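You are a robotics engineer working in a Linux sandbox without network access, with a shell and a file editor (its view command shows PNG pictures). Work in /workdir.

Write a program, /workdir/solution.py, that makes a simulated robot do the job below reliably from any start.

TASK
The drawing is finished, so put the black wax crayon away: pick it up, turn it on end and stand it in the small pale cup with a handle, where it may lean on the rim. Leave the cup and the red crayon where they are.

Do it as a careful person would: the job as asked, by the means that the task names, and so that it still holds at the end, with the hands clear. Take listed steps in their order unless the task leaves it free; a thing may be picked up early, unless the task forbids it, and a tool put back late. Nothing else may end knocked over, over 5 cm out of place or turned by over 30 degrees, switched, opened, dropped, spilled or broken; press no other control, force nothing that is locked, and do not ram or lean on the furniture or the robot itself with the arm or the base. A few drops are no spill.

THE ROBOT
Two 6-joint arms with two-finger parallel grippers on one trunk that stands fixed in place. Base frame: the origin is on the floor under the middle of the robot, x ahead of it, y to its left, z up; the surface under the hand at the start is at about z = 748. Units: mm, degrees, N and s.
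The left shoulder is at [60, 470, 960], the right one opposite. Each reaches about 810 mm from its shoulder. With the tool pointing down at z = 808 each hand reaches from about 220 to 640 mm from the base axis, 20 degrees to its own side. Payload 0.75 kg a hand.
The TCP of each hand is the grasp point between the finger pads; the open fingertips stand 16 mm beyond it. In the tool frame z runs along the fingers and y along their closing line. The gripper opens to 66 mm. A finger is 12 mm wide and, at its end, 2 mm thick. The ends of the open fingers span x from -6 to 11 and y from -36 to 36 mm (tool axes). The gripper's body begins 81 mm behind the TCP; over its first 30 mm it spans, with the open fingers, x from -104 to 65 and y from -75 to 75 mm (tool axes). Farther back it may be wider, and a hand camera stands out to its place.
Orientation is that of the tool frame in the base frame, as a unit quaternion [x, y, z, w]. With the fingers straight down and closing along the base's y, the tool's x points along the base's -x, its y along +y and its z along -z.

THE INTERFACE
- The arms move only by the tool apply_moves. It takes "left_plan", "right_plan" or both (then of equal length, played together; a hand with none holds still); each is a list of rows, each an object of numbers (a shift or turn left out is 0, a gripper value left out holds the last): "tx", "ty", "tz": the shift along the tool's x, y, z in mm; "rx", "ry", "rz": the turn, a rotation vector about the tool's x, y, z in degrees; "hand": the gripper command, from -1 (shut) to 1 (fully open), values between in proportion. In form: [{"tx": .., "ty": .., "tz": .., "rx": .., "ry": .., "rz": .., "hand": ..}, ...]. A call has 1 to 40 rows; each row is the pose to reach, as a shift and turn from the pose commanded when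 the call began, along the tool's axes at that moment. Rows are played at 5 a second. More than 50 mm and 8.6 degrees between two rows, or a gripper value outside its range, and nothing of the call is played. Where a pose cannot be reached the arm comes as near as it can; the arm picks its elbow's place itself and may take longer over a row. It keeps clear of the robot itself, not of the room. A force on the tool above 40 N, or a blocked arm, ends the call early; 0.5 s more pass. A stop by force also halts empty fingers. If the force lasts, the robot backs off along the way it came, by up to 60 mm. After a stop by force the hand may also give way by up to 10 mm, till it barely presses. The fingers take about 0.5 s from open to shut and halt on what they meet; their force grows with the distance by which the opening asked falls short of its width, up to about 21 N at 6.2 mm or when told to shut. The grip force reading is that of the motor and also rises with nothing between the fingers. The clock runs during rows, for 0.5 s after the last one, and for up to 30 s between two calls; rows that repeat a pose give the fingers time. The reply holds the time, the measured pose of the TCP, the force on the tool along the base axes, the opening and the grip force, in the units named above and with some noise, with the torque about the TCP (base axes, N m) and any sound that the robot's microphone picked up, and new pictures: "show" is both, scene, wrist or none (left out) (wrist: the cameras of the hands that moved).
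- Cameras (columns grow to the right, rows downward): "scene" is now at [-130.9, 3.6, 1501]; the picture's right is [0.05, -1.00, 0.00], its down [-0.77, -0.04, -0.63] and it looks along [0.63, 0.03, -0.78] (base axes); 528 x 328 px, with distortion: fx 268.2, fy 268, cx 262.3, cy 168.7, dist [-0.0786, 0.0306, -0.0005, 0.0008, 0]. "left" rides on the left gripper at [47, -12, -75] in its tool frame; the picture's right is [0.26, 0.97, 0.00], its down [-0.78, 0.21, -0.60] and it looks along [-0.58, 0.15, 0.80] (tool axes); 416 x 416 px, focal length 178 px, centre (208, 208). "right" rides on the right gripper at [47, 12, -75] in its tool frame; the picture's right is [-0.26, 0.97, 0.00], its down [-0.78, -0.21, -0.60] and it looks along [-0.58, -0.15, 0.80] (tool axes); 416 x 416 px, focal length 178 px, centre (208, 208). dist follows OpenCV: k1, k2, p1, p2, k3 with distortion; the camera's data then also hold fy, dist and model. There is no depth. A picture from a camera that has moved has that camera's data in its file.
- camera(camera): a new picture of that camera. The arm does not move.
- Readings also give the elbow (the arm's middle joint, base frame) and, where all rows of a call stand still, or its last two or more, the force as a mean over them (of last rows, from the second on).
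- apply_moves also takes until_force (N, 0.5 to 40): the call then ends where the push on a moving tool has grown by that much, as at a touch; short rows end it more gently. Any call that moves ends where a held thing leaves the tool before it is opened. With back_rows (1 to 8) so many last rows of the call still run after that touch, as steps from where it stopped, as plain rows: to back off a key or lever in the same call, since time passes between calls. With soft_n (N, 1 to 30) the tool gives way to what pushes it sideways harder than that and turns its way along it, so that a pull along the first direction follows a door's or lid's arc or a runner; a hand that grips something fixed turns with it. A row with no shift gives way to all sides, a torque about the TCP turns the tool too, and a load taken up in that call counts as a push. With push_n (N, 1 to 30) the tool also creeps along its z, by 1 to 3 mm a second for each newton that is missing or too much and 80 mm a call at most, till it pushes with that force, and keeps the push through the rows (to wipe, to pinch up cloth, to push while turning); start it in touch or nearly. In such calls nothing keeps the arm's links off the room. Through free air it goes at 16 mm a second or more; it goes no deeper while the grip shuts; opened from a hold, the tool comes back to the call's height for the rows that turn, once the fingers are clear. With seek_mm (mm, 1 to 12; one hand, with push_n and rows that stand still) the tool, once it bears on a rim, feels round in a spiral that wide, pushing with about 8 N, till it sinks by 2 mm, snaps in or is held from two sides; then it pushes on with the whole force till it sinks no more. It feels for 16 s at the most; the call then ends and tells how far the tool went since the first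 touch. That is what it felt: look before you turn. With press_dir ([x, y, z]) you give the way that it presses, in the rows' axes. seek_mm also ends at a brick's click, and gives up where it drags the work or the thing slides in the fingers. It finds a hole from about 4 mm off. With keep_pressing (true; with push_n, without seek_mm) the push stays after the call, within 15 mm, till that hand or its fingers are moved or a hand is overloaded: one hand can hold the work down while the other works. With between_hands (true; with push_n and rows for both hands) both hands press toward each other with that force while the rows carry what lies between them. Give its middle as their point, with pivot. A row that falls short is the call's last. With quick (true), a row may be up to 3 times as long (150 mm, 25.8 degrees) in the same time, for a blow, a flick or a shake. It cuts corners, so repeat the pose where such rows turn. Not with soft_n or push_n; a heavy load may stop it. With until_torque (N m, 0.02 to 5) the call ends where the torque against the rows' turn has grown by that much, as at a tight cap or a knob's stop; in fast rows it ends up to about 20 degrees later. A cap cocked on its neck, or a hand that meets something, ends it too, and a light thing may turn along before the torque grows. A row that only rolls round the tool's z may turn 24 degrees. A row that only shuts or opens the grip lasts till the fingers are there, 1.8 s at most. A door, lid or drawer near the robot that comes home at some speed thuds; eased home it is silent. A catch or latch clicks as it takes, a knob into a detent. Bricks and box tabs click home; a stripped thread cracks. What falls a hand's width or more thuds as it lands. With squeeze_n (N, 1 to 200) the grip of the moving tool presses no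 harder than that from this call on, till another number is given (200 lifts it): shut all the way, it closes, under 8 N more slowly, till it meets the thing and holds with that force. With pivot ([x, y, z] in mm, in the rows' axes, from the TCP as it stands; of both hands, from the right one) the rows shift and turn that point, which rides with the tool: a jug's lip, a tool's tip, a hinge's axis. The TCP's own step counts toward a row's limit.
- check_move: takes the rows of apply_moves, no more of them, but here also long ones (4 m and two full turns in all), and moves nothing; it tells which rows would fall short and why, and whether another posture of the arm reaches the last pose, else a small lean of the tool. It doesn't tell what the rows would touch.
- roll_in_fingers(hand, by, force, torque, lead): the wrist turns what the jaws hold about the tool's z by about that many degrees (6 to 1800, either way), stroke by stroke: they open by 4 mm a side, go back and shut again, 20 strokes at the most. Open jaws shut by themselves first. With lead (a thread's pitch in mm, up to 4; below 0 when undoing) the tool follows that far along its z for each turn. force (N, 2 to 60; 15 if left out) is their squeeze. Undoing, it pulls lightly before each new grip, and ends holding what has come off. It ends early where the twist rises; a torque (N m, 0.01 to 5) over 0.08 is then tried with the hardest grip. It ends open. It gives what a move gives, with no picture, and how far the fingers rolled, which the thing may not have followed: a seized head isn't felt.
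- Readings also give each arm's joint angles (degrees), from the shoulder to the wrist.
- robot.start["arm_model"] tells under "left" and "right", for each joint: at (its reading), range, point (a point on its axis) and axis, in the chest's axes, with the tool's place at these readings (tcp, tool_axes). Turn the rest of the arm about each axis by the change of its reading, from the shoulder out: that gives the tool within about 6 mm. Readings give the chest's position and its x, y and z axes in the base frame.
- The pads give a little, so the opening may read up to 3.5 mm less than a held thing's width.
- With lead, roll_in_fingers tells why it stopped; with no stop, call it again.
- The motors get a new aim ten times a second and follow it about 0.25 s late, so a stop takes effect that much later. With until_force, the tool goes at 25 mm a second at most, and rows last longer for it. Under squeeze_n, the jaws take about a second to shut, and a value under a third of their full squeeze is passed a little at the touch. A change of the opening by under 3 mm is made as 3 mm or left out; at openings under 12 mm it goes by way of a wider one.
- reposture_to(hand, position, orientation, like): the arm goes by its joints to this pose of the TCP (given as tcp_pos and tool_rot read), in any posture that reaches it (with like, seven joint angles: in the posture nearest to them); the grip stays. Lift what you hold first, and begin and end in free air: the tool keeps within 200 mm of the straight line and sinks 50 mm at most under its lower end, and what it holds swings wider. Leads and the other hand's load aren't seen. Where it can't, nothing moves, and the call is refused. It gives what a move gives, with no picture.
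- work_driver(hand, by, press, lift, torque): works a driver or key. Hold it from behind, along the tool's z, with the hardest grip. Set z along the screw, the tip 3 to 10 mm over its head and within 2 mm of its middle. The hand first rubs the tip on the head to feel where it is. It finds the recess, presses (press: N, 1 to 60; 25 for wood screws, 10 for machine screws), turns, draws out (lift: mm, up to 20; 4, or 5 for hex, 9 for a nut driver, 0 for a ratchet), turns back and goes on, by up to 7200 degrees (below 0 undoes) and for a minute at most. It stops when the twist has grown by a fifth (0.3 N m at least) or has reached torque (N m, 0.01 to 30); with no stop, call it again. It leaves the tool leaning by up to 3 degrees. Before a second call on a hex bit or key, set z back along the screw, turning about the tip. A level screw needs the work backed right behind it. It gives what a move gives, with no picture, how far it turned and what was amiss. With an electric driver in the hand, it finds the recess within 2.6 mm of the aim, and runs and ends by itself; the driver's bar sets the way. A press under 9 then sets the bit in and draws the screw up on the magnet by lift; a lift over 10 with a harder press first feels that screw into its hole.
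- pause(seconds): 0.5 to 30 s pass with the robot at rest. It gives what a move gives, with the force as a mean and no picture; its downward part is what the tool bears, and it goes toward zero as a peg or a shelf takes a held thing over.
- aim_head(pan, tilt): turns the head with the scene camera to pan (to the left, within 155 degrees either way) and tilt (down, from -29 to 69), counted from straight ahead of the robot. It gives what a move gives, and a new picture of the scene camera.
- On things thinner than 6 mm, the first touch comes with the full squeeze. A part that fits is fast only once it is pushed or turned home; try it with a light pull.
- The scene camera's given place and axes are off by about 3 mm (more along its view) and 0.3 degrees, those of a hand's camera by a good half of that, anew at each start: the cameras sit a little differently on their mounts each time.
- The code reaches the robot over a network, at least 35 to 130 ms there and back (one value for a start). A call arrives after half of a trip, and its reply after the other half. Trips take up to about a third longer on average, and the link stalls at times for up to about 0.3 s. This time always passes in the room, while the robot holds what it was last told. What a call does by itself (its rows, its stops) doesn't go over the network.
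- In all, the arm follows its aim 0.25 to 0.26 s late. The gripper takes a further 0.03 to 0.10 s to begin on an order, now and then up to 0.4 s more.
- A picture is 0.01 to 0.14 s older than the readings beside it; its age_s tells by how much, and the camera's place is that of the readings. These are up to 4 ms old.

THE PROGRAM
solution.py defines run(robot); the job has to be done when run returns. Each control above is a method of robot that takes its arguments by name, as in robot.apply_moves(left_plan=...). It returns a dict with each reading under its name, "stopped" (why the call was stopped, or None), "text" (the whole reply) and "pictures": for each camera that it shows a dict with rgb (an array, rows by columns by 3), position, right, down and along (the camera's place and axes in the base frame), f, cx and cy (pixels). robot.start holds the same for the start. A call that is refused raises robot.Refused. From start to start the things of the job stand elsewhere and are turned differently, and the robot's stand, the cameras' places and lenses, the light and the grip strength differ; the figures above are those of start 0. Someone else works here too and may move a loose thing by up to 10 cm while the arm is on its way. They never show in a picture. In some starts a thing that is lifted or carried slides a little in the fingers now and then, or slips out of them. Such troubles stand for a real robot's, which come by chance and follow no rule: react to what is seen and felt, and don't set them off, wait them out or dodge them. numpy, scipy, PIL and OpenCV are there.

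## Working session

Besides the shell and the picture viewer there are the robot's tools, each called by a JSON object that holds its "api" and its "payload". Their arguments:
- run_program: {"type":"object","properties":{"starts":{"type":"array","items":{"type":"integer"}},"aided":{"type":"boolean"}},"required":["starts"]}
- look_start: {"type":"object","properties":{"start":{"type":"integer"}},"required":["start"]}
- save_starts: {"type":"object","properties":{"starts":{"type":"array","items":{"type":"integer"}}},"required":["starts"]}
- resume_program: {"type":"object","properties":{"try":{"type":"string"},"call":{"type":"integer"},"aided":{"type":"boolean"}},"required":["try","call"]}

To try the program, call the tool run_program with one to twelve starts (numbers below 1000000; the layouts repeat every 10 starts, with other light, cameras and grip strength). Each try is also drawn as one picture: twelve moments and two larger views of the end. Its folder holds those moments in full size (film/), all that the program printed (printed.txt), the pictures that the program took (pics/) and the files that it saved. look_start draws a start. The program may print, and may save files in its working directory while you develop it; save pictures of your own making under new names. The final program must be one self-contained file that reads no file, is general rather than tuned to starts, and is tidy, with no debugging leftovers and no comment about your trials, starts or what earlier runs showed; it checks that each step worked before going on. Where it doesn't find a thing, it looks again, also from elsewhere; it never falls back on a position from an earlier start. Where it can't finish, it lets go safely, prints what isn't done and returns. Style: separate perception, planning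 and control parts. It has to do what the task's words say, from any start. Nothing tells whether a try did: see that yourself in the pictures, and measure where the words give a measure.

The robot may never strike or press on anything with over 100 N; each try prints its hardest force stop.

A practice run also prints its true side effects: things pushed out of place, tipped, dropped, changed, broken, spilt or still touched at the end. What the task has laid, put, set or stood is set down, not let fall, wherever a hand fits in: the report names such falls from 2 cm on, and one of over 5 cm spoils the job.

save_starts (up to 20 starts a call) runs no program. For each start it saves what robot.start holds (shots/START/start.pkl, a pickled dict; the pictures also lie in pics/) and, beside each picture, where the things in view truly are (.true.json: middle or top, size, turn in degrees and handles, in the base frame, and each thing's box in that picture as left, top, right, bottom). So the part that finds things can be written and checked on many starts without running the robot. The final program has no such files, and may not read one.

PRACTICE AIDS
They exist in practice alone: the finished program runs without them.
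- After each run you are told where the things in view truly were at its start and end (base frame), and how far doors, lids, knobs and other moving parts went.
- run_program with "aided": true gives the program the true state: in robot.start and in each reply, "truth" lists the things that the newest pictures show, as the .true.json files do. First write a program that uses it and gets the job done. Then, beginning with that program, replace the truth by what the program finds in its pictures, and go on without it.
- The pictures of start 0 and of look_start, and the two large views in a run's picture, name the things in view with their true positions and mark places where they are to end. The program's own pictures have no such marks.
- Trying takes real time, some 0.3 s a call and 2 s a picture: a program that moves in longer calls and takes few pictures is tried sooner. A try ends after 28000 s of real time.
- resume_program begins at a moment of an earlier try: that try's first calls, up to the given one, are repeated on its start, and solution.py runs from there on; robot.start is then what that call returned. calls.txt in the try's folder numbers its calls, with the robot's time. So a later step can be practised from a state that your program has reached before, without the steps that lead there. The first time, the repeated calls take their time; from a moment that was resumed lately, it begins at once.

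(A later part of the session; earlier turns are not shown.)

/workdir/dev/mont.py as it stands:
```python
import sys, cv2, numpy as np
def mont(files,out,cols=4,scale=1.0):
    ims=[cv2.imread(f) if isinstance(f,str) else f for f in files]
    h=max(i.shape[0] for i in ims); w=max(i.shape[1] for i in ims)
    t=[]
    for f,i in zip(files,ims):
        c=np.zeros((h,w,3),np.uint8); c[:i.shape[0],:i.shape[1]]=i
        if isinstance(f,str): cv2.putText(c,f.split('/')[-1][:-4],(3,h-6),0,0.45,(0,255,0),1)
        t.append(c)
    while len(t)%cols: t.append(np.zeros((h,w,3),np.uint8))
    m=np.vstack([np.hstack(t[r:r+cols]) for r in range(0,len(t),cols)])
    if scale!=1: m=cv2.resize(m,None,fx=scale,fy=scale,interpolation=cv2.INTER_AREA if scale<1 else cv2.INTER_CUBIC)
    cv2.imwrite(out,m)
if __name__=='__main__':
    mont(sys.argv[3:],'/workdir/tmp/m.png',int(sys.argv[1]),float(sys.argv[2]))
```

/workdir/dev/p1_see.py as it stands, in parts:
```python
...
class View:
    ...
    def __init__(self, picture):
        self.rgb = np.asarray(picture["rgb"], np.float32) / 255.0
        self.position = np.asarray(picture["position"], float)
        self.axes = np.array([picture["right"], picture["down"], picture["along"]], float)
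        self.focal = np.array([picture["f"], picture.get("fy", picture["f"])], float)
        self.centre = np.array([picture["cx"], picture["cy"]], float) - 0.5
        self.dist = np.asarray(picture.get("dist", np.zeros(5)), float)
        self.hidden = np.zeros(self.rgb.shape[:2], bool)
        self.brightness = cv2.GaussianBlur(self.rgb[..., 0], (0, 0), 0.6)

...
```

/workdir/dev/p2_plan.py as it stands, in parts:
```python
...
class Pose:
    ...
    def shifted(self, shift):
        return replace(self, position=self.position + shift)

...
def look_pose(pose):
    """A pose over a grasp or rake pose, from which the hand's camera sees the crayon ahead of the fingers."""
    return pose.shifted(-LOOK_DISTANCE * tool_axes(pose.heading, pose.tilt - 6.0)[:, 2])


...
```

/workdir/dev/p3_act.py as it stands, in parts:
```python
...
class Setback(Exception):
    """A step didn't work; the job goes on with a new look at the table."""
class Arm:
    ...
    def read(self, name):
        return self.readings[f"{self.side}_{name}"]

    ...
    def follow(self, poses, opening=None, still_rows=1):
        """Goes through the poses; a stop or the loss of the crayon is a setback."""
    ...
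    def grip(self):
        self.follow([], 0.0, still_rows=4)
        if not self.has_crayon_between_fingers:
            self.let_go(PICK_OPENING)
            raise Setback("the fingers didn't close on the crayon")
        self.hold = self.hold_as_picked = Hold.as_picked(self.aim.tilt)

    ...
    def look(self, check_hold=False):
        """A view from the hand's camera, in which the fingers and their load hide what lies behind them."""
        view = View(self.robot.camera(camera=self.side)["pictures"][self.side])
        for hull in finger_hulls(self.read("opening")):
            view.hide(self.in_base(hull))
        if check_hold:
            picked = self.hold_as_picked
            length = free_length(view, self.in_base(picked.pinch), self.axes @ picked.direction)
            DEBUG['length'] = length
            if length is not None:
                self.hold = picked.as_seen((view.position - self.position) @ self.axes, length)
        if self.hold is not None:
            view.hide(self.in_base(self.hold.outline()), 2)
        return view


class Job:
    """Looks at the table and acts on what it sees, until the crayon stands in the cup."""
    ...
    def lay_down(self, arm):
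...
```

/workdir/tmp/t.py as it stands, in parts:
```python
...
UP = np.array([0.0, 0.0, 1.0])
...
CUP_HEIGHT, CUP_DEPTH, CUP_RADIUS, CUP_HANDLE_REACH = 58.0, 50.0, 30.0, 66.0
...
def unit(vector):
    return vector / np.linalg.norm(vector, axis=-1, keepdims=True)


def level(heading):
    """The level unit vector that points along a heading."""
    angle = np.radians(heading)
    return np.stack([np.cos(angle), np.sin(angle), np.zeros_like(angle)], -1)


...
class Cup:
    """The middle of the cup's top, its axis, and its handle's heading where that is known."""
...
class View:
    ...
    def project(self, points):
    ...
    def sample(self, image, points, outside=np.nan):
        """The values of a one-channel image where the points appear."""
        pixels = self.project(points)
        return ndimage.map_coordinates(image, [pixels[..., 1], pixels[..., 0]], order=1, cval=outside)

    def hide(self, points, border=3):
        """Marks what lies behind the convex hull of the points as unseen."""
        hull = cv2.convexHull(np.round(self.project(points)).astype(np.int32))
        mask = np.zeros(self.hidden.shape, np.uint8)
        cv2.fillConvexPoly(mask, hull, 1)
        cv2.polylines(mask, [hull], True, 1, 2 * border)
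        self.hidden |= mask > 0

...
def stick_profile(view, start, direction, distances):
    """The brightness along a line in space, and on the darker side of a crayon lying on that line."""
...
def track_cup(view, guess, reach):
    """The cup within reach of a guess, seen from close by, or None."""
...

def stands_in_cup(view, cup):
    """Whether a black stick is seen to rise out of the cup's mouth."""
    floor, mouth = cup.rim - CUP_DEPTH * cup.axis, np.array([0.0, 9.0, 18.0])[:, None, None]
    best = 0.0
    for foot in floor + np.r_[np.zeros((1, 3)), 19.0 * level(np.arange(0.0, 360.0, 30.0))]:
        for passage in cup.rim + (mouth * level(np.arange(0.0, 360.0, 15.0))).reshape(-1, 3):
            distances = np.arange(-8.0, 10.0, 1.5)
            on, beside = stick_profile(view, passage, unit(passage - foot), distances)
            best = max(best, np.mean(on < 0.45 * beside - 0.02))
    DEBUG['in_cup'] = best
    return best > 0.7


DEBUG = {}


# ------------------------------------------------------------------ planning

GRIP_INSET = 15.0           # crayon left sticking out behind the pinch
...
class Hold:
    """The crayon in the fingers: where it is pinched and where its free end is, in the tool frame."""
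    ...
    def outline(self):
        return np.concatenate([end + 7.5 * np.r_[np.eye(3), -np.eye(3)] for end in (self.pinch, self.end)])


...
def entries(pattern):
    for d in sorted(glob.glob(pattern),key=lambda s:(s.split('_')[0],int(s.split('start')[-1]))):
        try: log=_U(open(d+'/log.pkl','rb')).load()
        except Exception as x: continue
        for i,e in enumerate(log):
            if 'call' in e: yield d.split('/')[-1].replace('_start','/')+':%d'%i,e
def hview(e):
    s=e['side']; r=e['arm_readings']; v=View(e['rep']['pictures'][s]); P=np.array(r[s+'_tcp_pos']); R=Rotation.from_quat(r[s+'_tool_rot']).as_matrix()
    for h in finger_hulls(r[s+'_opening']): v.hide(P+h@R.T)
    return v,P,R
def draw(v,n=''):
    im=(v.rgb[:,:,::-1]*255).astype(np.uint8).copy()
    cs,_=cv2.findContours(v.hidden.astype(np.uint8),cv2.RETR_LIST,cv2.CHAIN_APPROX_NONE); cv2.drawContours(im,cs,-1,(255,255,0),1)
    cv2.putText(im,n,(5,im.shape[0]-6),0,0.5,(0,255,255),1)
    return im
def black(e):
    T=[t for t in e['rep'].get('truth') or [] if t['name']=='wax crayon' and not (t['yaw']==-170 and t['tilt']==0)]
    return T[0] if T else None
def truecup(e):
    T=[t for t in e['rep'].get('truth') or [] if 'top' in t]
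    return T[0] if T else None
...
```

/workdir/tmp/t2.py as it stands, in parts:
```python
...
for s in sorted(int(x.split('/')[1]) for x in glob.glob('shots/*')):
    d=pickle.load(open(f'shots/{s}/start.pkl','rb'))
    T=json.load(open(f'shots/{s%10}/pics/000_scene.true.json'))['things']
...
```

```bash
cd /workdir; cat runs/012_start39/trace.txt | cut -c1-230
```

```text
1 check_move can_follow<travel<park left None every row is in reach
2 apply_moves travel<park left 2.9 8 [320.1 432.9 996.6] F [14.4 -3.   4.2] o 66.0
3 check_move can_follow<travel<park right None every row is in reach
4 apply_moves travel<park right 6.4 13 [ 319.6 -433.8  997.6] F [13.1  1.6  2.6] o 66.0
5 aim_head survey None 7.6 ([306.0, -14.0, 753.0], -14.0, 0) ([328.0, 117.0, 755.0], -92.0, None)
    dbg {'find_cup': array([45., 13.]), 'handle': array([9., 3.])}
6 check_move can_follow<travel<fetch right None every row is in reach
7 apply_moves travel<fetch right 15.8 19 [291.5 -73.8 861.9] F [ -5.7 -10.7   2.7] o 66.0
8 camera look<come_down<fetch right None cr [304.8 -19.  753.5] 75 ([306.0, -14.0, 753.0], -14.0, 0) ([328.0, 117.0, 755.0], -92.0, None)
9 apply_moves reach<come_down<fetch right 17.1 3 [299.6 -45.3 811.4] F [ -5.8 -10.4   4.8] o 40.0
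10 camera look<come_down<fetch right None cr [306.1 -19.5 752.4] -107 ([306.0, -14.0, 753.0], -14.0, 0) ([328.0, 117.0, 755.0], -92.0, None)
11 apply_moves reach<come_down<fetch right 18.3 2 [300.4 -43.7 792.3] F [-6.9 -9.8  5.4] o 40.0
12 camera look<come_down<fetch right None cr [308.4 -20.  753. ] -107 ([306.0, -14.0, 753.0], -14.0, 0) ([328.0, 117.0, 755.0], -92.0, None)
13 apply_moves reach<come_down<fetch right 19.4 2 [302.1 -42.3 778.2] F [ 0.6 -0.8  5.1] o 40.0
14 apply_moves touch_down<come_down<fetch right 20.6 3 [301.9 -42.8 775.6] F [-1.8 -2.6  6.4] o 40.0
15 apply_moves touch_down<come_down<fetch right 21.8 3 [301.7 -42.9 772.6] F [-1.9 -4.   6.3] o 40.0
16 apply_moves touch_down<come_down<fetch right 22.9 3 [301.4 -43.  770.1] F [-3.4 -5.8  6.2] o 40.0
17 apply_moves touch_down<come_down<fetch right 24.1 3 [301.7 -42.3 768.3] F [-1.4 -1.2  7. ] o 40.0
18 apply_moves touch_down<come_down<fetch right 25.4 3 [301.6 -42.8 765.8] F [-1.  -2.6  5.3] o 40.0
19 apply_moves touch_down<come_down<fetch right 26.5 3 [301.  -43.4 763.2] F [-4.2 -7.   6.2] o 40.0
20 apply_moves touch_down<come_down<fetch right 27.7 3 [301.5 -42.6 762.6] F [-2.1 -5.8 10.1] o 40.0
21 apply_moves touch_down<come_down<fetch right 28.9 3 [301.6 -42.2 762.6] F [ -5.9 -10.4  13.6] o 40.0
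22 apply_moves touch_down<come_down<fetch right 29.8 2 [301.7 -42.1 762.6] F [-5.  -6.8 11. ] o 40.1
23 apply_moves grip<pick_up<fetch right 31.5 4 [300.4 -41.4 762.1] F [-3.1 -5.4  7. ] o 9.7
24 apply_moves pick_up<fetch right 33.1 5 [293.9 -64.4 853.2] F [ 8.3 13.8 -7.5] o 9.7
25 camera look<pick_up<fetch right None ([296.0, -36.0, 844.0], -14.0, 5) ([328.0, 117.0, 755.0], -92.0, None)
    dbg {'length': None}
26 check_move can_follow<travel<deliver right None every row is in reach
27 apply_moves travel<deliver right 37.4 15 [291.   -9.9 888.3] F [ -5.6 -16.8   0.3] o 9.5
28 apply_moves travel<deliver right 40.8 14 [290.3  40.4 886.8] F [ 2.6 16.5 -7.8] o 9.5
29 camera look<steer_into_cup<deliver right None ([283.0, 56.0, 866.0], 149.0, 79) ([328.0, 117.0, 755.0], -92.0, None)
    dbg {'length': np.float64(66.0), 'track': array([77., 51., 43.])}
30 apply_moves reach<steer_into_cup<deliver right 44.5 3 [320.6  87.3 901.3] F [ -5.5 -15.    3.4] o 9.5
31 apply_moves reach<steer_into_cup<deliver right 45.5 2 [321.6  89.3 887. ] F [-1.6 -0.3  5.6] o 9.5
32 camera look<steer_into_cup<deliver right None cup [348.4 108.8 795.1] ([314.0, 106.0, 867.0], 149.0, 81) ([328.0, 117.0, 755.0], -92.0, None)
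    dbg {'length': np.float64(66.5), 'track': array([78., 57., 44.])}
33 apply_moves reach<steer_into_cup<deliver right 47.9 2 [313.   81.2 871.8] F [ 4.2 11.5 -4.4] o 9.5
34 apply_moves reach<steer_into_cup<deliver right 48.9 2 [309.9  81.3 877.4] F [ 0.   0.1 -9.6] o 9.5
35 apply_moves reach<steer_into_cup<deliver right 49.9 2 [310.3  84.5 889.4] F [-0.1  0.9 -9. ] o 9.5
36 camera look<steer_into_cup<deliver right None cup [337.6 101.6 801.3] ([304.0, 99.0, 870.0], 149.0, 78) ([328.0, 117.0, 755.0], -92.0, None)
    dbg {'length': np.float64(66.5), 'track': array([82., 58., 49.])}
37 apply_moves reach<steer_into_cup<deliver right 52.6 3 [342.5 105.7 907.3] F [ -5.7 -15.9   4.2] o 9.4
38 apply_moves reach<steer_into_cup<deliver right 53.6 2 [343.1 106.1 886.9] F [1.3 1.6 5.7] o 9.4
39 apply_moves reach<steer_into_cup<deliver right 54.6 2 [341.  104.2 881.9] F [1.4 2.4 5.3] o 9.4
40 camera look<steer_into_cup<deliver right None cup [337.1 101.3 800.7] ([334.0, 120.0, 862.0], 148.0, 81) ([328.0, 117.0, 755.0], -92.0, None)
    dbg {'track': array([50., 56., 52.])}
41 apply_moves reach<steer_into_cup<deliver right 56.8 2 [340.9 103.8 852.7] F [-3.2 -8.9  5.9] o 9.4
42 camera look<steer_into_cup<deliver right None cup [336.4 102.3 802.8] ([333.0, 120.0, 833.0], 148.0, 81) ([328.0, 117.0, 755.0], -92.0, None)
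    dbg {'track': array([86., 61., 50.])}
43 apply_moves steer_into_cup<deliver right 59.0 2 [341.2 104.7 835.6] F [ -5.5 -13.3   6.9] o 9.4
44 camera look<steer_into_cup<deliver right None cup [337.1 102.1 802.4] ([333.0, 121.0, 816.0], 148.0, 80) ([328.0, 117.0, 755.0], -92.0, None)
    dbg {'track': array([81., 61., 55.])}
45 apply_moves touch_down<stand_in_cup<deliver right 61.6 3 [341.3 105.4 833.7] F [ -4.1 -11.3   6.6] o 9.4
46 apply_moves touch_down<stand_in_cup<deliver right 62.7 3 [341.3 105.4 832. ] F [ -3.5 -11.5   6.8] o 9.4
47 apply_moves touch_down<stand_in_cup<deliver right 63.9 3 [341.3 105.3 829.4] F [ -3.8 -12.6   5.8] o 9.4
48 apply_moves touch_down<stand_in_cup<deliver right 65.1 3 [341.2 105.4 826.4] F [ -5.4 -12.3   6.5] o 9.5
49 apply_moves touch_down<stand_in_cup<deliver right 66.3 3 [341.3 105.4 823.5] F [ -5.3 -13.6   6.2] o 9.5
50 apply_moves touch_down<stand_in_cup<deliver right 67.5 3 [341.1 105.5 821.7] F [ -4.8 -13.4   7.6] o 9.5
51 apply_moves touch_down<stand_in_cup<deliver right 68.7 3 [341.3 105.6 820.3] F [-3.6 -9.3  5.1] o 9.5
52 apply_moves touch_down<stand_in_cup<deliver right 69.8 3 [341.5 106.  819.8] F [-0.9 -0.1  5.1] o 9.5
53 apply_moves touch_down<stand_in_cup<deliver right 71.0 3 [341.5 105.8 816.3] F [-2.  -6.4  6.8] o 9.5
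54 apply_moves touch_down<stand_in_cup<deliver right 72.2 3 [341.6 106.3 816.4] F [-1.8 -6.5  8. ] o 9.5
55 apply_moves touch_down<stand_in_cup<deliver right 73.3 3 [341.8 107.1 816.3] F [ -5.  -13.8  10.2] o 9.5
56 apply_moves touch_down<stand_in_cup<deliver right 74.3 2 [341.8 107.2 816.3] F [-2.9 -8.6  7.4] o 9.5
57 apply_moves let_go<stand_in_cup<deliver right 76.1 5 [341.5 106.3 812.1] F [-1.8 -7.6  5.1] o 21.6
58 apply_moves stand_in_cup<deliver right 77.5 4 [307.9  81.3 851.4] F [ 5.2 15.8 -9.7] o 21.6
59 camera look<stand_in_cup<deliver right None cup [338.7 102.6 801.6] ([329.0, 119.0, 788.0], 149.0, 55) ([326.0, 118.0, 755.0], -85.0, None)
    dbg {'track': array([100.,  51.,  35.]), 'in_cup': np.float64(0.5)}
60 check_move can_follow<travel<park right None every row is in reach
61 apply_moves travel<park right 84.2 19 [ 317.7 -430.5  997.3] F [-4.9  0.3 -6.8] o 21.6
62 aim_head survey None 85.3 ([329.0, 119.0, 788.0], 149.0, 55) ([326.0, 118.0, 755.0], -85.0, None)
    dbg {'find_cup': array([51.,  0.]), 'handle': array([13.,  3.])}
63 check_move can_follow<travel<look_into_cup left None every row is in reach
64 apply_moves travel<look_into_cup left 90.2 14 [364.7 274.1 948.6] F [-14.1   3.6  -4.2] o 66.0
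65 apply_moves travel<look_into_cup left 93.4 13 [409.5 135.  902.8] F [-21.2  10.3   0.6] o 66.0
66 camera look<look_into_cup left None ([329.0, 119.0, 788.0], 149.0, 55) ([326.0, 118.0, 755.0], -85.0, None)
    dbg {'track': array([100.,  61.,  54.]), 'in_cup': np.float64(0.75)}
67 check_move can_follow<travel<park<look_into_cup left None every row is in reach
68 apply_moves travel<park<look_into_cup left 100.1 14 [361.8 293.5 950.6] F [15.3 -5.9 -0.5] o 66.0
69 apply_moves travel<park<look_into_cup left 103.3 13 [318.3 431.2 992.6] F [ 0.4 -1.5 -9.5] o 66.0
```

```bash
cd /workdir; cat > dev/t_end.py <<'E'
ims=[]
for n,e in entries(sys.argv[1]):
    if e['call']=='camera' and ('stand_in_cup' in e['tag'] or 'look_into_cup' in e['tag']):
        v,P,R=hview(e); t=black(e); tc=truecup(e)
        g=Cup(*e['cup']) if 'cup' in e else Cup(np.r_[tc['top'][:2],806.],UP)
        c=track_cup(v,g,20. if 'cup' in e else 45.); ok=stands_in_cup(v,c)
        u=v.project(c.rim).astype(int); im=draw(v); im=cv2.copyMakeBorder(im,100,100,100,100,0)[u[1]+10:u[1]+190,u[0]+10:u[0]+190]
        im=cv2.resize(im,(300,300),interpolation=cv2.INTER_CUBIC); cv2.putText(im,n+' z%d %.2f'%(t['centre'][2],DEBUG['in_cup']),(3,292),0,0.5,(0,255,255),1); ims.append(im)
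mont(ims[-15:],'tmp/m.png',5,1)
E
cat dev/p0_head.py dev/p1_see.py dev/p2_plan.py dev/t_log.py dev/t_end.py > tmp/t.py; python3 tmp/t.py 'runs/012_*'; cat dev/p0_head.py dev/p1_see.py dev/p2_plan.py dev/t_log.py dev/t_off.py > tmp/t.py; python3 tmp/t.py 'runs/012_*'
```

```text
012/31 r tilt -40 pitch 30 len 67 believed [ 7.5 -2.1 54.6] true [ 7.9 -1.8 56. ] sunk 18 F 11 end [11.6 -3.1 38. ] cup [0. 0.] 0.0 axis [-0.6 -0.  57. ]
012/32 l tilt -49 pitch 28 len 68 believed [ 9.9 -0.  56.7] true [13.8  2.1 59. ] sunk 18 F 10 end [15.1  1.8 41. ] cup [0. 0.] 0.0 axis [-3.1 -2.3 56.9]
012/33 r tilt -41 pitch 27 len 69 believed [ 6.4 -0.5 53.8] true [ 8.2 -0.5 58. ] sunk 19 F 8 end [10.4 -1.1 38. ] cup [0. 0.] 0.0 axis [-2.5 -1.9 56.9]
012/34 r tilt -52 pitch 27 len 69 believed [10.5  0.2 56.1] true [ 9.4  3.  62. ] sunk 21 F 10 end [15.3  2.4 41. ] cup [0. 0.] 0.0 axis [-2.  -1.3 56.9]Traceback (most recent call last):
  File "/workdir/tmp/t.py", line 830, in <module>
    top=np.array(truecup(e)['top'],float); rim=e['cup'][0]
                 ~~~~~~~~~~^^^^^^^
TypeError: 'NoneType' object is not subscriptable
```

View /workdir/tmp/m.png

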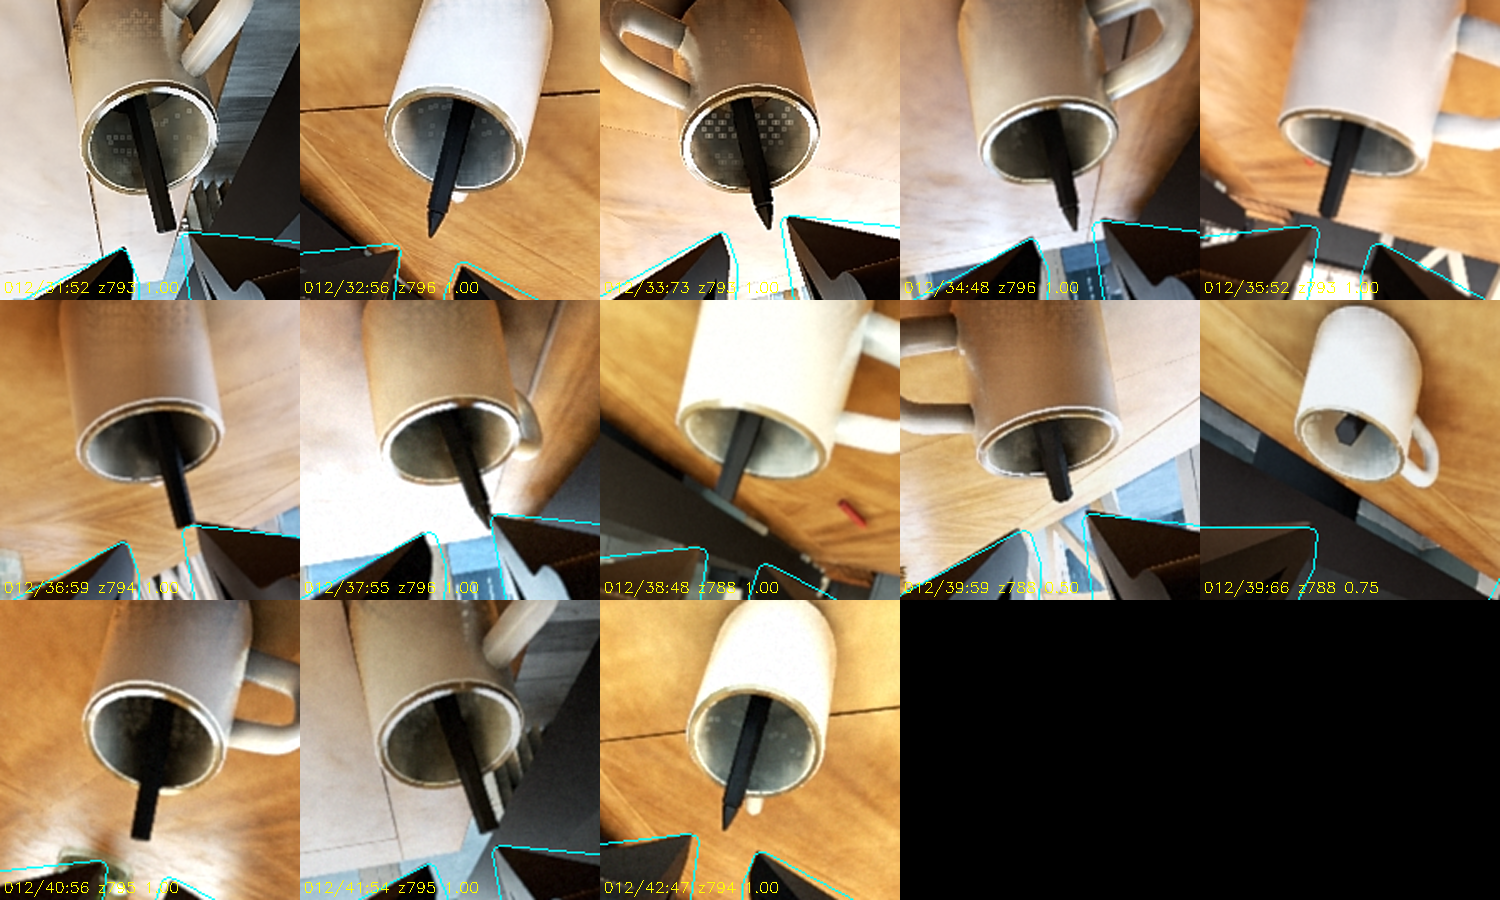

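```bash
cd /workdir; cat > dev/t_in.py <<'E'
def variants(view,cup):
    floor, mouth = cup.rim - CUP_DEPTH * cup.axis, np.array([0.0, 9.0, 18.0])[:, None, None]
    best=np.zeros(5)
    for foot in floor + np.r_[np.zeros((1, 3)), 19.0 * level(np.arange(0.0, 360.0, 30.0))]:
        for passage in cup.rim + (mouth * level(np.arange(0.0, 360.0, 15.0))).reshape(-1, 3):
            d = np.arange(-8.0, 17.0, 1.5)
            on, beside = stick_profile(view, passage, unit(passage - foot), d)
            r=np.nan_to_num((on+0.02)/(beside+1e-3),nan=1.5)
            a=d<10
            best=np.maximum(best,[np.mean(on[a]<0.45*beside[a]-0.02),np.mean(on[a]<0.6*beside[a]-0.02),np.mean(on<0.6*beside-0.02),1-np.mean(np.clip(r,0,1)[a]),1-np.mean(np.clip(r,0,1))])
    return best
pos=[];neg=[]
for n,e in entries(sys.argv[1]):
    if e['call']!='camera' or truecup(e) is None: continue
    t=black(e); tc=truecup(e)
    filled=('stand_in_cup' in e['tag'] or 'look_into_cup' in e['tag']) and t is not None and np.linalg.norm(np.array(t['centre'])[:2]-tc['top'][:2])<25 and e.get('hold') is None
    empty=('steer_into_cup' in e['tag'] and e.get('stage') is None) or ('look_into_cup' in e['tag'] and not filled)
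    if not(filled or empty): continue
    v,P,R=hview(e)
    if e.get('hold') is not None: v.hide(P+Hold(*e['hold']).outline()@R.T,2)
    g=Cup(*e['cup']) if 'cup' in e else Cup(np.r_[tc['top'][:2],806.],UP)
    c=track_cup(v,g,20. if 'cup' in e else 45.)
    if c is None: print(n,'no cup'); continue
    if empty and v.sample(v.hidden.astype(np.float32),c.rim+np.r_[30*level(np.arange(0,360,30.)),20*level(np.arange(0,360,30.))+17*UP],0).max()>0.5 : continue
    (pos if filled else neg).append((n,variants(v,c)*100))
for name,L,sg in (('pos',pos,1),('neg',neg,-1)):
    A=np.array([x for _,x in L]); print(name,len(L))
    for k in range(5): print('  ',[(L[i][0],round(A[i,k])) for i in np.argsort(sg*A[:,k])[:5]])
E
cat dev/p0_head.py dev/p1_see.py dev/p2_plan.py dev/t_log.py dev/t_in.py > tmp/t.py; time python3 tmp/t.py 'runs/01[012]_*'
```

```text
pos 33
   [('012/39:59', 50), ('012/39:66', 75), ('011/24:54', 92), ('010/14:40', 100), ('010/19:107', 100)]
   [('010/14:40', 100), ('010/15:150', 100), ('010/17:58', 100), ('010/18:61', 100), ('010/19:107', 100)]
   [('010/14:40', 100), ('010/15:150', 100), ('010/17:58', 100), ('010/18:61', 100), ('010/19:107', 100)]
   [('012/39:59', 52), ('012/39:66', 66), ('012/38:48', 67), ('011/24:54', 67), ('011/29:59', 71)]
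   [('012/39:59', 62), ('012/39:66', 62), ('012/38:48', 68), ('011/24:54', 71), ('011/26:58', 71)]
neg 10
   [('012/31:27', 25), ('011/23:25', 17), ('011/30:25', 8), ('011/13:19', 0), ('011/20:34', 0)]
   [('011/13:19', 75), ('012/32:34', 75), ('011/23:25', 50), ('011/18:28', 42), ('012/31:27', 33)]
   [('011/13:19', 65), ('012/32:34', 53), ('011/23:25', 35), ('011/18:28', 29), ('012/31:27', 24)]
   [('011/13:19', 42), ('012/32:34', 40), ('011/23:25', 40), ('011/18:28', 39), ('012/31:27', 35)]
   [('011/13:19', 40), ('012/31:27', 36), ('012/32:34', 34), ('011/18:28', 33), ('011/23:25', 30)]
real	2m23.054s
user	1m58.204s
sys	0m16.813s
```

```bash
cd /workdir/dev; python3 - <<'E'
s=open('p1_see.py').read()
old=s[s.index("def stands_in_cup"):s.index("DEBUG = {}")]
new='''def stands_in_cup(view, cup):
    """Whether a black stick is seen to rise out of the cup's mouth."""
    def ring(radius, step):
        return radius * level(np.arange(0.0, 360.0, step))

    def darkness(foot, passage):
        on, beside = stick_profile(view, passage, unit(passage - foot), np.arange(-8.0, 17.0, 1.5))
        return np.nan_to_num(np.clip(1.0 - (on + 0.02) / (beside + 1e-3), 0.0, 1.0)).mean()

    middle = np.zeros((1, 3))
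    feet = cup.rim - CUP_DEPTH * cup.axis + np.r_[middle, ring(19.0, 30.0)]
    passages = cup.rim + np.r_[middle, ring(9.0, 15.0), ring(18.0, 15.0)]
    best = max(darkness(foot, passage) for foot in feet for passage in passages)
    DEBUG['in_cup'] = best
    return best > 0.5


'''
s=s.replace(old,new)
open('p1_see.py','w').write(s)
E
cd ..; cat dev/p0_head.py dev/p1_see.py dev/p2_plan.py dev/t_log.py dev/t_end.py > tmp/t.py; sed -i 's/ims.append(im)$/ims.append(im); print(n,round(DEBUG["in_cup"],2),ok)/' tmp/t.py; python3 tmp/t.py 'runs/012_*'; cat runs/012_start33/trace.txt | cut -c1-200 | sed -n 1,45p
```

```text
012/31:52 0.77 True
012/32:56 0.83 True
012/33:73 0.8 True
012/34:48 0.75 True
012/35:52 0.76 True
012/36:59 0.86 True
012/37:55 0.88 True
012/38:48 0.68 True
012/39:59 0.62 True
012/39:66 0.62 True
012/40:56 0.76 True
012/41:54 0.78 True
012/42:47 0.83 True
1 check_move can_follow<travel<park left None every row is in reach
2 apply_moves travel<park left 4.0 14 [320.2 430.7 997.1] F [13.2 -2.9  4.8] o 66.1
3 check_move can_follow<travel<park right None every row is in reach
4 apply_moves travel<park right 6.5 8 [ 321.9 -431.3  998.3] F [13.4  3.4  4.4] o 66.1
5 aim_head survey None 7.8 ([307.0, -81.0, 753.0], -111.0, 0) ([458.0, -12.0, 755.0], -63.0, None)
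    dbg {'find_cup': array([39., 30.]), 'handle': array([8., 6.])}
6 check_move can_follow<travel<fetch right None every row is in reach
7 apply_moves travel<fetch right 18.0 14 [303.5 -72.7 864.1] F [ -9.2 -15.4  -0.3] o 66.1
8 camera look<come_down<fetch right None cr [299.5 -75.6 753.5] 159 ([307.0, -81.0, 753.0], -111.0, 0) ([458.0, -12.0, 755.0], -63.0, None)
9 apply_moves reach<come_down<fetch right 19.4 3 [306.1 -66.9 812.8] F [1.8 1.9 5.8] o 39.9
10 camera look<come_down<fetch right None cr [299.2 -85.8 745.9] -19 ([307.0, -81.0, 753.0], -111.0, 0) ([458.0, -12.0, 755.0], -63.0, None)
11 apply_moves reach<come_down<fetch right 20.6 2 [309.7 -72.3 789.5] F [1.7 4.3 6.4] o 39.9
12 camera look<come_down<fetch right None cr [305.1 -88.  749.6] -18 ([307.0, -81.0, 753.0], -111.0, 0) ([458.0, -12.0, 755.0], -63.0, None)
13 apply_moves reach<come_down<fetch right 21.8 2 [312.2 -72.9 775.2] F [1.5 2.6 5.7] o 39.9
14 apply_moves touch_down<come_down<fetch right 22.9 3 [312.1 -73.3 772.6] F [2.1 1.8 6.1] o 39.9
15 apply_moves touch_down<come_down<fetch right 24.1 3 [312.  -73.9 769.8] F [-0.6 -0.8  7.8] o 39.9
16 apply_moves touch_down<come_down<fetch right 25.3 3 [312.  -73.9 769.7] F [-0.7  0.3 13.1] o 39.9
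17 apply_moves touch_down<come_down<fetch right 26.4 2 [312.  -73.9 769.7] F [-1.1 -0.6 11.8] o 39.9
18 apply_moves rake<fetch right 27.4 2 [311.5 -75.4 769.7] F [11.3 19.3  3.8] o 39.9
19 apply_moves rake<fetch right 28.4 2 [305.6 -89.9 769.5] F [10.  18.6  2.4] o 39.9
20 apply_moves rake<fetch right 29.4 2 [302.6 -98.5 769.3] F [ 8.8 17.9  1.3] o 39.9
21 apply_moves rake<fetch right 30.4 2 [ 300.3 -106.6  769.2] F [ 7.7 18.1  0.2] o 40.3
22 apply_moves rake<fetch right 31.4 2 [ 297.5 -114.9  769.2] F [10.1 16.8 -1.9] o 39.9
23 apply_moves rake<fetch right 32.4 2 [ 294.6 -123.1  769. ] F [ 9.3 14.8 -3.7] o 39.9
24 apply_moves rake<fetch right 33.4 2 [ 291.7 -131.2  768.8] F [ 7.9 14.4 -5.4] o 39.9
25 apply_moves rake<fetch right 34.4 2 [ 288.7 -139.   768.8] F [ 8.5 13.7 -7.5] o 39.9
26 apply_moves rake<fetch right 35.4 2 [ 286.8 -144.1  771.7] F [ 9.5 14.  -7.8] o 39.9
27 apply_moves rake<fetch right 36.6 3 [ 288.3 -143.1  797.6] F [ 0.3  0.2 -9.7] o 39.9
28 apply_moves park right 37.8 3 [ 289.3 -142.8  844.1] F [  0.3  -0.6 -10. ] o 39.9
29 check_move can_follow<travel<park right None every row is in reach
30 apply_moves travel<park right 41.5 13 [ 319.7 -430.5  993.7] F [ 2.3  0.8 -9.3] o 39.9
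31 aim_head survey None 42.6 ([280.0, -150.0, 753.0], -110.0, 15) ([458.0, -12.0, 755.0], -63.0, None)
    dbg {'find_cup': array([39., 30.]), 'handle': array([7., 6.])}
32 check_move can_follow<travel<fetch right None every row is in reach
33 apply_moves travel<fetch right 47.8 12 [ 333.9 -168.   855.9] F [-13.  -10.2   1.4] o 66.1
34 camera look<come_down<fetch right None cr [ 271.5 -145.   753.5] 162 ([280.0, -150.0, 753.0], -110.0, 15) ([458.0, -12.0, 755.0], -63.0, None)
35 apply_moves reach<come_down<fetch right 49.2 3 [ 306.1 -149.4  829. ] F [3.9 1.8 6.7] o 39.9
36 camera look<come_down<fetch right None cr [ 274.9 -144.7  766.4] -18 ([280.0, -150.0, 753.0], -110.0, 15) ([458.0, -12.0, 755.0], -63.0, None)
37 apply_moves reach<come_down<fetch right 50.4 2 [ 303.5 -153.7  799.8] F [2.  2.8 5.7] o 39.9
38 camera look<come_down<fetch right None cr [ 277.2 -147.2  761.3] -17 ([280.0, -150.0, 753.0], -110.0, 15) ([458.0, -12.0, 755.0], -63.0, None)
39 apply_moves reach<come_down<fetch right 51.6 2 [ 306.8 -157.5  783.7] F [3.3 2.6 5.4] o 39.9
40 apply_moves touch_down<come_down<fetch right 52.8 3 [ 306.7 -157.8  780.8] F [1.3 1.4 5.3] o 39.9
41 apply_moves touch_down<come_down<fetch right 54.0 3 [ 306.2 -158.1  778.4] F [-0.3  0.3  5.5] o 39.9
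42 apply_moves touch_down<come_down<fetch right 55.2 3 [ 306.6 -157.8  776.1] F [3.1 2.3 6.4] o 39.9
43 apply_moves touch_down<come_down<fetch right 56.4 3 [ 306.1 -158.4  774.8] F [-0.3 -2.2  9.6] o 39.5
```

```bash
cd /workdir; python3 - <<'E'
import pickle,numpy as np
keys={}
modes={43:'lay',44:'drop_travel',45:'drop_cup',46:'swing',47:'wrongcup',48:'turn',49:'drop_lift',51:'drop_cup1',52:'lay',54:'swing_hold',59:'drop_travel',61:'turn'}
for s,m in modes.items():
    d=pickle.load(open(f'shots/{s}/start.pkl','rb'))
    keys[s]=(m,[round(float(x),1) for x in list(d['left_tcp_pos'])+list(d['right_tcp_pos'])+list(d['pictures']['scene']['position'])])
print(keys)
open('dev/p8_hooks.py','w').write('\n\nKEYS = '+repr(keys)+'''
_plain = run
def run(robot):
    st = robot.start
    me = np.r_[st['left_tcp_pos'], st['right_tcp_pos'], st['pictures']['scene']['position']]
    mode = min(KEYS.values(), key=lambda mk: np.linalg.norm(me - mk[1]))[0]
    print('HOOK', mode)
    fired = []
    def once():
        if fired: return False
        fired.append(1); return True
    def slip(arm):
        arm.readings = arm.robot.apply_moves(**{arm.side + '_plan': [{'hand': -0.4}] * 3})
        arm.readings = arm.robot.apply_moves(**{arm.side + '_plan': [{'hand': -1.0}] * 3})
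    class J(Job):
        def deliver(s, arm):
            if mode == 'lay' and once(): return s.lay_down(arm)
            if mode == 'wrongcup' and once(): s.layout.cup = replace(s.layout.cup, rim=s.layout.cup.rim + (45, -60, 0))
            if mode == 'drop_lift' and once(): slip(arm)
            if mode == 'swing_hold' and once():
                s.block = True; raise Setback('hook')
            return super().deliver(arm)
        def steer_into_cup(s, arm, heading, tilt):
            if mode == 'drop_travel' and once(): slip(arm)
            return super().steer_into_cup(arm, heading, tilt)
        def follow_cup(s, view, cup, reach):
            if (mode == 'drop_cup' and reach == 15.0 or mode == 'drop_cup1' and reach == 25.0) and once(): slip(s.holder)
            return Job.follow_cup(view, cup, reach)
        def stand_in_cup(s, arm, cup):
            super().stand_in_cup(arm, cup)
            if mode == 'swing' and once(): s.block = True
        def travel(s, arm, goal, opening=None, onward=()):
            if getattr(s, 'block', False):
                s.block = False; return False
            return super().travel(arm, goal, opening, onward)
        def pick_up(s, arm):
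            if mode == 'turn' and once():
                arm.grip()
                arm.follow([replace(arm.aim.shifted(6 * UP), tilt=arm.aim.tilt - 24)], still_rows=2)
                arm.follow([look_pose(replace(arm.pose, tilt=arm.aim.tilt + 24)).shifted(10.0 * UP)])
                return arm.look(check_hold=True)
            return Job.pick_up(arm)
    J(robot).run()
''')
E
cat dev/p0_head.py dev/p1_see.py dev/p2_plan.py dev/p3_act.py dev/p8_hooks.py dev/p9_dev.py > solution.py; python3 -c "import solution"
```

```text
{43: ('lay', [338.8, 103.1, 972.5, 319.6, -151.8, 1057.5, -140.0, 18.6, 1492.6]), 44: ('drop_travel', [353.9, 18.6, 1013.1, 351.3, -406.7, 1048.5, -142.9, -9.5, 1487.7]), 45: ('drop_cup', [358.2, 322.5, 962.9, 352.4, -32.4, 976.2, -133.5, 29.6, 1505.6]), 46: ('swing', [267.0, 113.7, 1069.8, 333.1, -119.4, 988.6, -139.6, -19.4, 1493.3]), 47: ('wrongcup', [340.1, 99.4, 1031.9, 403.1, -211.8, 993.3, -141.9, 16.7, 1490.1]), 48: ('turn', [381.3, 402.6, 1021.3, 352.9, -22.5, 972.0, -148.2, 13.6, 1483.6]), 49: ('drop_lift', [399.4, 292.4, 994.3, 341.4, -92.3, 997.7, -130.2, -10.4, 1502.9]), 51: ('drop_cup1', [280.4, 76.0, 1046.7, 369.0, -196.1, 990.8, -142.7, -35.1, 1497.0]), 52: ('lay', [295.2, 381.6, 1034.7, 405.6, -576.3, 968.7, -153.6, 35.8, 1487.3]), 54: ('swing_hold', [288.8, -16.2, 938.8, 389.5, -417.0, 1046.1, -135.9, 16.7, 1496.7]), 59: ('drop_travel', [364.7, 204.5, 984.0, 348.9, -56.5, 971.3, -139.7, -10.7, 1491.1]), 61: ('turn', [336.8, 110.7, 1044.4, 345.3, -235.9, 1063.1, -130.4, -7.2, 1502.0])}
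```

{"api": "run_program", "payload": {"starts": [43,44,45,46,47,48,49,51,52,54,59,61], "aided": true}}

```text
start 43: the program ran to its end; ended at 150 s after 107 calls; force stops 0; side effects: none; picture: runs/013_start43/film.png
truly, at the start (base frame, mm): wax crayon middle [307.0, -81.0, 753.0], turned -111.0 degrees; espresso cup top [458.0, -12.0, 755.0], turned -63.0 degrees; espresso cup middle [466.0, -27.0, 777.0], turned -63.0 degrees; wax crayon middle [471.0, -251.0, 753.0], turned -170.0 degrees
truly, at the end (base frame, mm): wax crayon middle [464.0, -25.0, 793.0], turned 126.0 degrees; espresso cup top [458.0, -12.0, 755.0], turned -63.0 degrees; wax crayon middle [471.0, -251.0, 753.0], turned -170.0 degrees
HOOK lay
Looking again: the crayon isn't where it was seen.
The black crayon stands in the cup.

start 44: the program ran to its end; ended at 153 s after 99 calls; force stops 0; side effects: none; picture: runs/013_start44/film.png
truly, at the start (base frame, mm): wax crayon middle [330.0, -246.0, 753.0], turned -69.0 degrees; espresso cup top [277.0, 10.0, 755.0], turned -150.0 degrees; espresso cup middle [262.0, 1.0, 777.0], turned -150.0 degrees; wax crayon middle [340.0, -328.0, 753.0], turned -170.0 degrees; mixed bouquet middle [771.0, -40.0, 1038.0], turned 90.0 degrees
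truly, at the end (base frame, mm): wax crayon middle [267.0, 21.0, 794.0], turned -117.0 degrees; espresso cup top [277.0, 10.0, 755.0], turned -150.0 degrees; wax crayon middle [340.0, -328.0, 753.0], turned -170.0 degrees
HOOK drop_travel
Looking again: the crayon has left the fingers.
Looking again: the crayon isn't where it was seen.
The black crayon stands in the cup.

start 45: the program ran to its end; ended at 69 s after 45 calls; force stops 0; side effects: none; picture: runs/013_start45/film.png
truly, at the start (base frame, mm): wax crayon middle [270.0, 131.0, 753.0], turned 34.0 degrees; espresso cup top [376.0, 91.0, 755.0], turned 24.0 degrees; wax crayon middle [340.0, -92.0, 753.0], turned -170.0 degrees; espresso cup middle [392.0, 98.0, 777.0], turned 24.0 degrees; cut glass vase middle [770.0, -55.0, 866.0], turned 90.0 degrees
truly, at the end (base frame, mm): wax crayon middle [373.0, 77.0, 794.0], turned -5.0 degrees; espresso cup top [376.0, 91.0, 755.0], turned 24.0 degrees; espresso cup middle [392.0, 98.0, 777.0], turned 24.0 degrees; wax crayon middle [340.0, -92.0, 753.0], turned -170.0 degrees
HOOK drop_cup
Looking again: the crayon has left the fingers.
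The black crayon stands in the cup.

start 46: the program ran to its end; ended at 71 s after 53 calls; force stops 0; side effects: none; picture: runs/013_start46/film.png
truly, at the start (base frame, mm): wax crayon middle [269.0, -49.0, 753.0], turned 60.0 degrees; espresso cup top [403.0, 84.0, 755.0], turned 22.0 degrees; wax crayon middle [390.0, -165.0, 753.0], turned -170.0 degrees; espresso cup middle [419.0, 90.0, 777.0], turned 22.0 degrees
truly, at the end (base frame, mm): wax crayon middle [415.0, 94.0, 795.0], turned 131.0 degrees; espresso cup top [402.0, 84.0, 755.0], turned 23.0 degrees; wax crayon middle [390.0, -165.0, 753.0], turned -170.0 degrees; espresso cup middle [418.0, 91.0, 777.0], turned 23.0 degrees
HOOK swing
The black crayon stands in the cup.

start 47: the program ran to its end; ended at 110 s after 72 calls; force stops 0; side effects: none; picture: runs/013_start47/film.png
truly, at the start (base frame, mm): wax crayon middle [384.0, -207.0, 753.0], turned 124.0 degrees; espresso cup top [286.0, 110.0, 755.0], turned 147.0 degrees; wax crayon middle [340.0, -293.0, 753.0], turned -170.0 degrees; espresso cup middle [271.0, 120.0, 777.0], turned 147.0 degrees; cut glass vase middle [770.0, -5.0, 866.0], turned 90.0 degrees
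truly, at the end (base frame, mm): wax crayon middle [279.0, 124.0, 796.0], turned 16.0 degrees; espresso cup top [285.0, 109.0, 755.0], turned 149.0 degrees; wax crayon middle [340.0, -293.0, 753.0], turned -170.0 degrees; espresso cup middle [270.0, 118.0, 777.0], turned 149.0 degrees
HOOK wrongcup
Looking again: the crayon isn't where it was seen.
Looking again: the cup isn't where it was seen.
The black crayon stands in the cup.

start 48: the program ran to its end; ended at 82 s after 55 calls; force stops 0; side effects: none; picture: runs/013_start48/film.png
truly, at the start (base frame, mm): wax crayon middle [375.0, 50.0, 753.0], turned -135.0 degrees; espresso cup top [356.0, 210.0, 755.0], turned -19.0 degrees; wax crayon middle [340.0, -52.0, 753.0], turned -170.0 degrees; espresso cup middle [373.0, 204.0, 777.0], turned -19.0 degrees; cut glass vase middle [770.0, -5.0, 866.0], turned 90.0 degrees
truly, at the end (base frame, mm): wax crayon middle [353.0, 208.0, 788.0], turned -12.0 degrees; espresso cup top [356.0, 210.0, 755.0], turned -19.0 degrees; espresso cup middle [373.0, 204.0, 777.0], turned -19.0 degrees
HOOK turn
The black crayon stands in the cup.

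start 49: the program ran to its end; ended at 112 s after 79 calls; force stops 0; side effects: none; picture: runs/013_start49/film.png
truly, at the start (base frame, mm): wax crayon middle [306.0, -14.0, 753.0], turned -14.0 degrees; espresso cup top [328.0, 117.0, 755.0], turned -92.0 degrees; espresso cup middle [327.0, 100.0, 777.0], turned -92.0 degrees; wax crayon middle [309.0, -301.0, 753.0], turned -170.0 degrees
truly, at the end (base frame, mm): wax crayon middle [330.0, 119.0, 788.0], turned 162.0 degrees; wax crayon middle [309.0, -301.0, 753.0], turned -170.0 degrees; espresso cup middle [327.0, 100.0, 777.0], turned -90.0 degrees
HOOK drop_lift
Looking again: the crayon has left the fingers.
The black crayon stands in the cup.

start 51: the program ran to its end; ended at 128 s after 89 calls; force stops 0; side effects: none; picture: runs/013_start51/film.png
truly, at the start (base frame, mm): wax crayon middle [376.0, -103.0, 753.0], turned 47.0 degrees; espresso cup top [248.0, 45.0, 755.0], turned -120.0 degrees; wax crayon middle [343.0, -301.0, 753.0], turned -170.0 degrees; espresso cup middle [239.0, 30.0, 777.0], turned -120.0 degrees
truly, at the end (base frame, mm): wax crayon middle [247.0, 54.0, 797.0], turned 143.0 degrees; espresso cup top [248.0, 45.0, 755.0], turned -120.0 degrees; wax crayon middle [343.0, -301.0, 753.0], turned -170.0 degrees
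HOOK drop_cup1
Looking again: the crayon has left the fingers.
The black crayon stands in the cup.

start 52: the program ran to its end; ended at 154 s after 111 calls; force stops 0; side effects: none; picture: runs/013_start52/film.png
truly, at the start (base frame, mm): wax crayon middle [457.0, 60.0, 753.0], turned -11.0 degrees; espresso cup top [387.0, 352.0, 755.0], turned -103.0 degrees; espresso cup middle [383.0, 335.0, 777.0], turned -103.0 degrees
truly, at the end (base frame, mm): wax crayon middle [378.0, 339.0, 796.0], turned 155.0 degrees; espresso cup top [387.0, 352.0, 755.0], turned -103.0 degrees; espresso cup middle [383.0, 335.0, 777.0], turned -103.0 degrees; wax crayon middle [340.0, -78.0, 753.0], turned -170.0 degrees
HOOK lay
Looking again: the crayon isn't where it was seen.
Looking again: stopped in row 17 (left hand): the arm was blocked (hand on something outside); the commanded pose is now the measured one.
The black crayon stands in the cup.

start 54: the program ran to its end; ended at 74 s after 54 calls; force stops 0; side effects: none; picture: runs/013_start54/film.png
truly, at the start (base frame, mm): wax crayon middle [330.0, -246.0, 753.0], turned -69.0 degrees; espresso cup top [277.0, 10.0, 755.0], turned -150.0 degrees; espresso cup middle [262.0, 1.0, 777.0], turned -150.0 degrees; wax crayon middle [340.0, -328.0, 753.0], turned -170.0 degrees
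truly, at the end (base frame, mm): wax crayon middle [276.0, 27.0, 796.0], turned 14.0 degrees; espresso cup top [277.0, 10.0, 755.0], turned -150.0 degrees; wax crayon middle [340.0, -328.0, 753.0], turned -170.0 degrees
HOOK swing_hold
Looking again: hook.
The black crayon stands in the cup.

start 59: the program ran to its end; ended at 109 s after 75 calls; force stops 0; side effects: none; picture: runs/013_start59/film.png
truly, at the start (base frame, mm): wax crayon middle [306.0, -14.0, 753.0], turned -14.0 degrees; espresso cup top [328.0, 117.0, 755.0], turned -92.0 degrees; espresso cup middle [327.0, 100.0, 777.0], turned -92.0 degrees; wax crayon middle [309.0, -301.0, 753.0], turned -170.0 degrees
truly, at the end (base frame, mm): wax crayon middle [341.0, 128.0, 797.0], turned 114.0 degrees; espresso cup top [328.0, 117.0, 755.0], turned -92.0 degrees; wax crayon middle [309.0, -301.0, 753.0], turned -170.0 degrees; espresso cup middle [327.0, 100.0, 777.0], turned -92.0 degrees
HOOK drop_travel
Looking again: the crayon has left the fingers.
The black crayon stands in the cup.

start 61: the program ran to its end; ended at 81 s after 57 calls; force stops 0; side effects: none; picture: runs/013_start61/film.png
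truly, at the start (base frame, mm): wax crayon middle [376.0, -103.0, 753.0], turned 47.0 degrees; espresso cup top [248.0, 45.0, 755.0], turned -120.0 degrees; espresso cup middle [239.0, 30.0, 777.0], turned -120.0 degrees; wax crayon middle [343.0, -301.0, 753.0], turned -170.0 degrees
truly, at the end (base frame, mm): wax crayon middle [248.0, 48.0, 788.0], turned -154.0 degrees; espresso cup top [248.0, 45.0, 755.0], turned -121.0 degrees; wax crayon middle [343.0, -301.0, 753.0], turned -170.0 degrees
HOOK turn
The black crayon stands in the cup.
```

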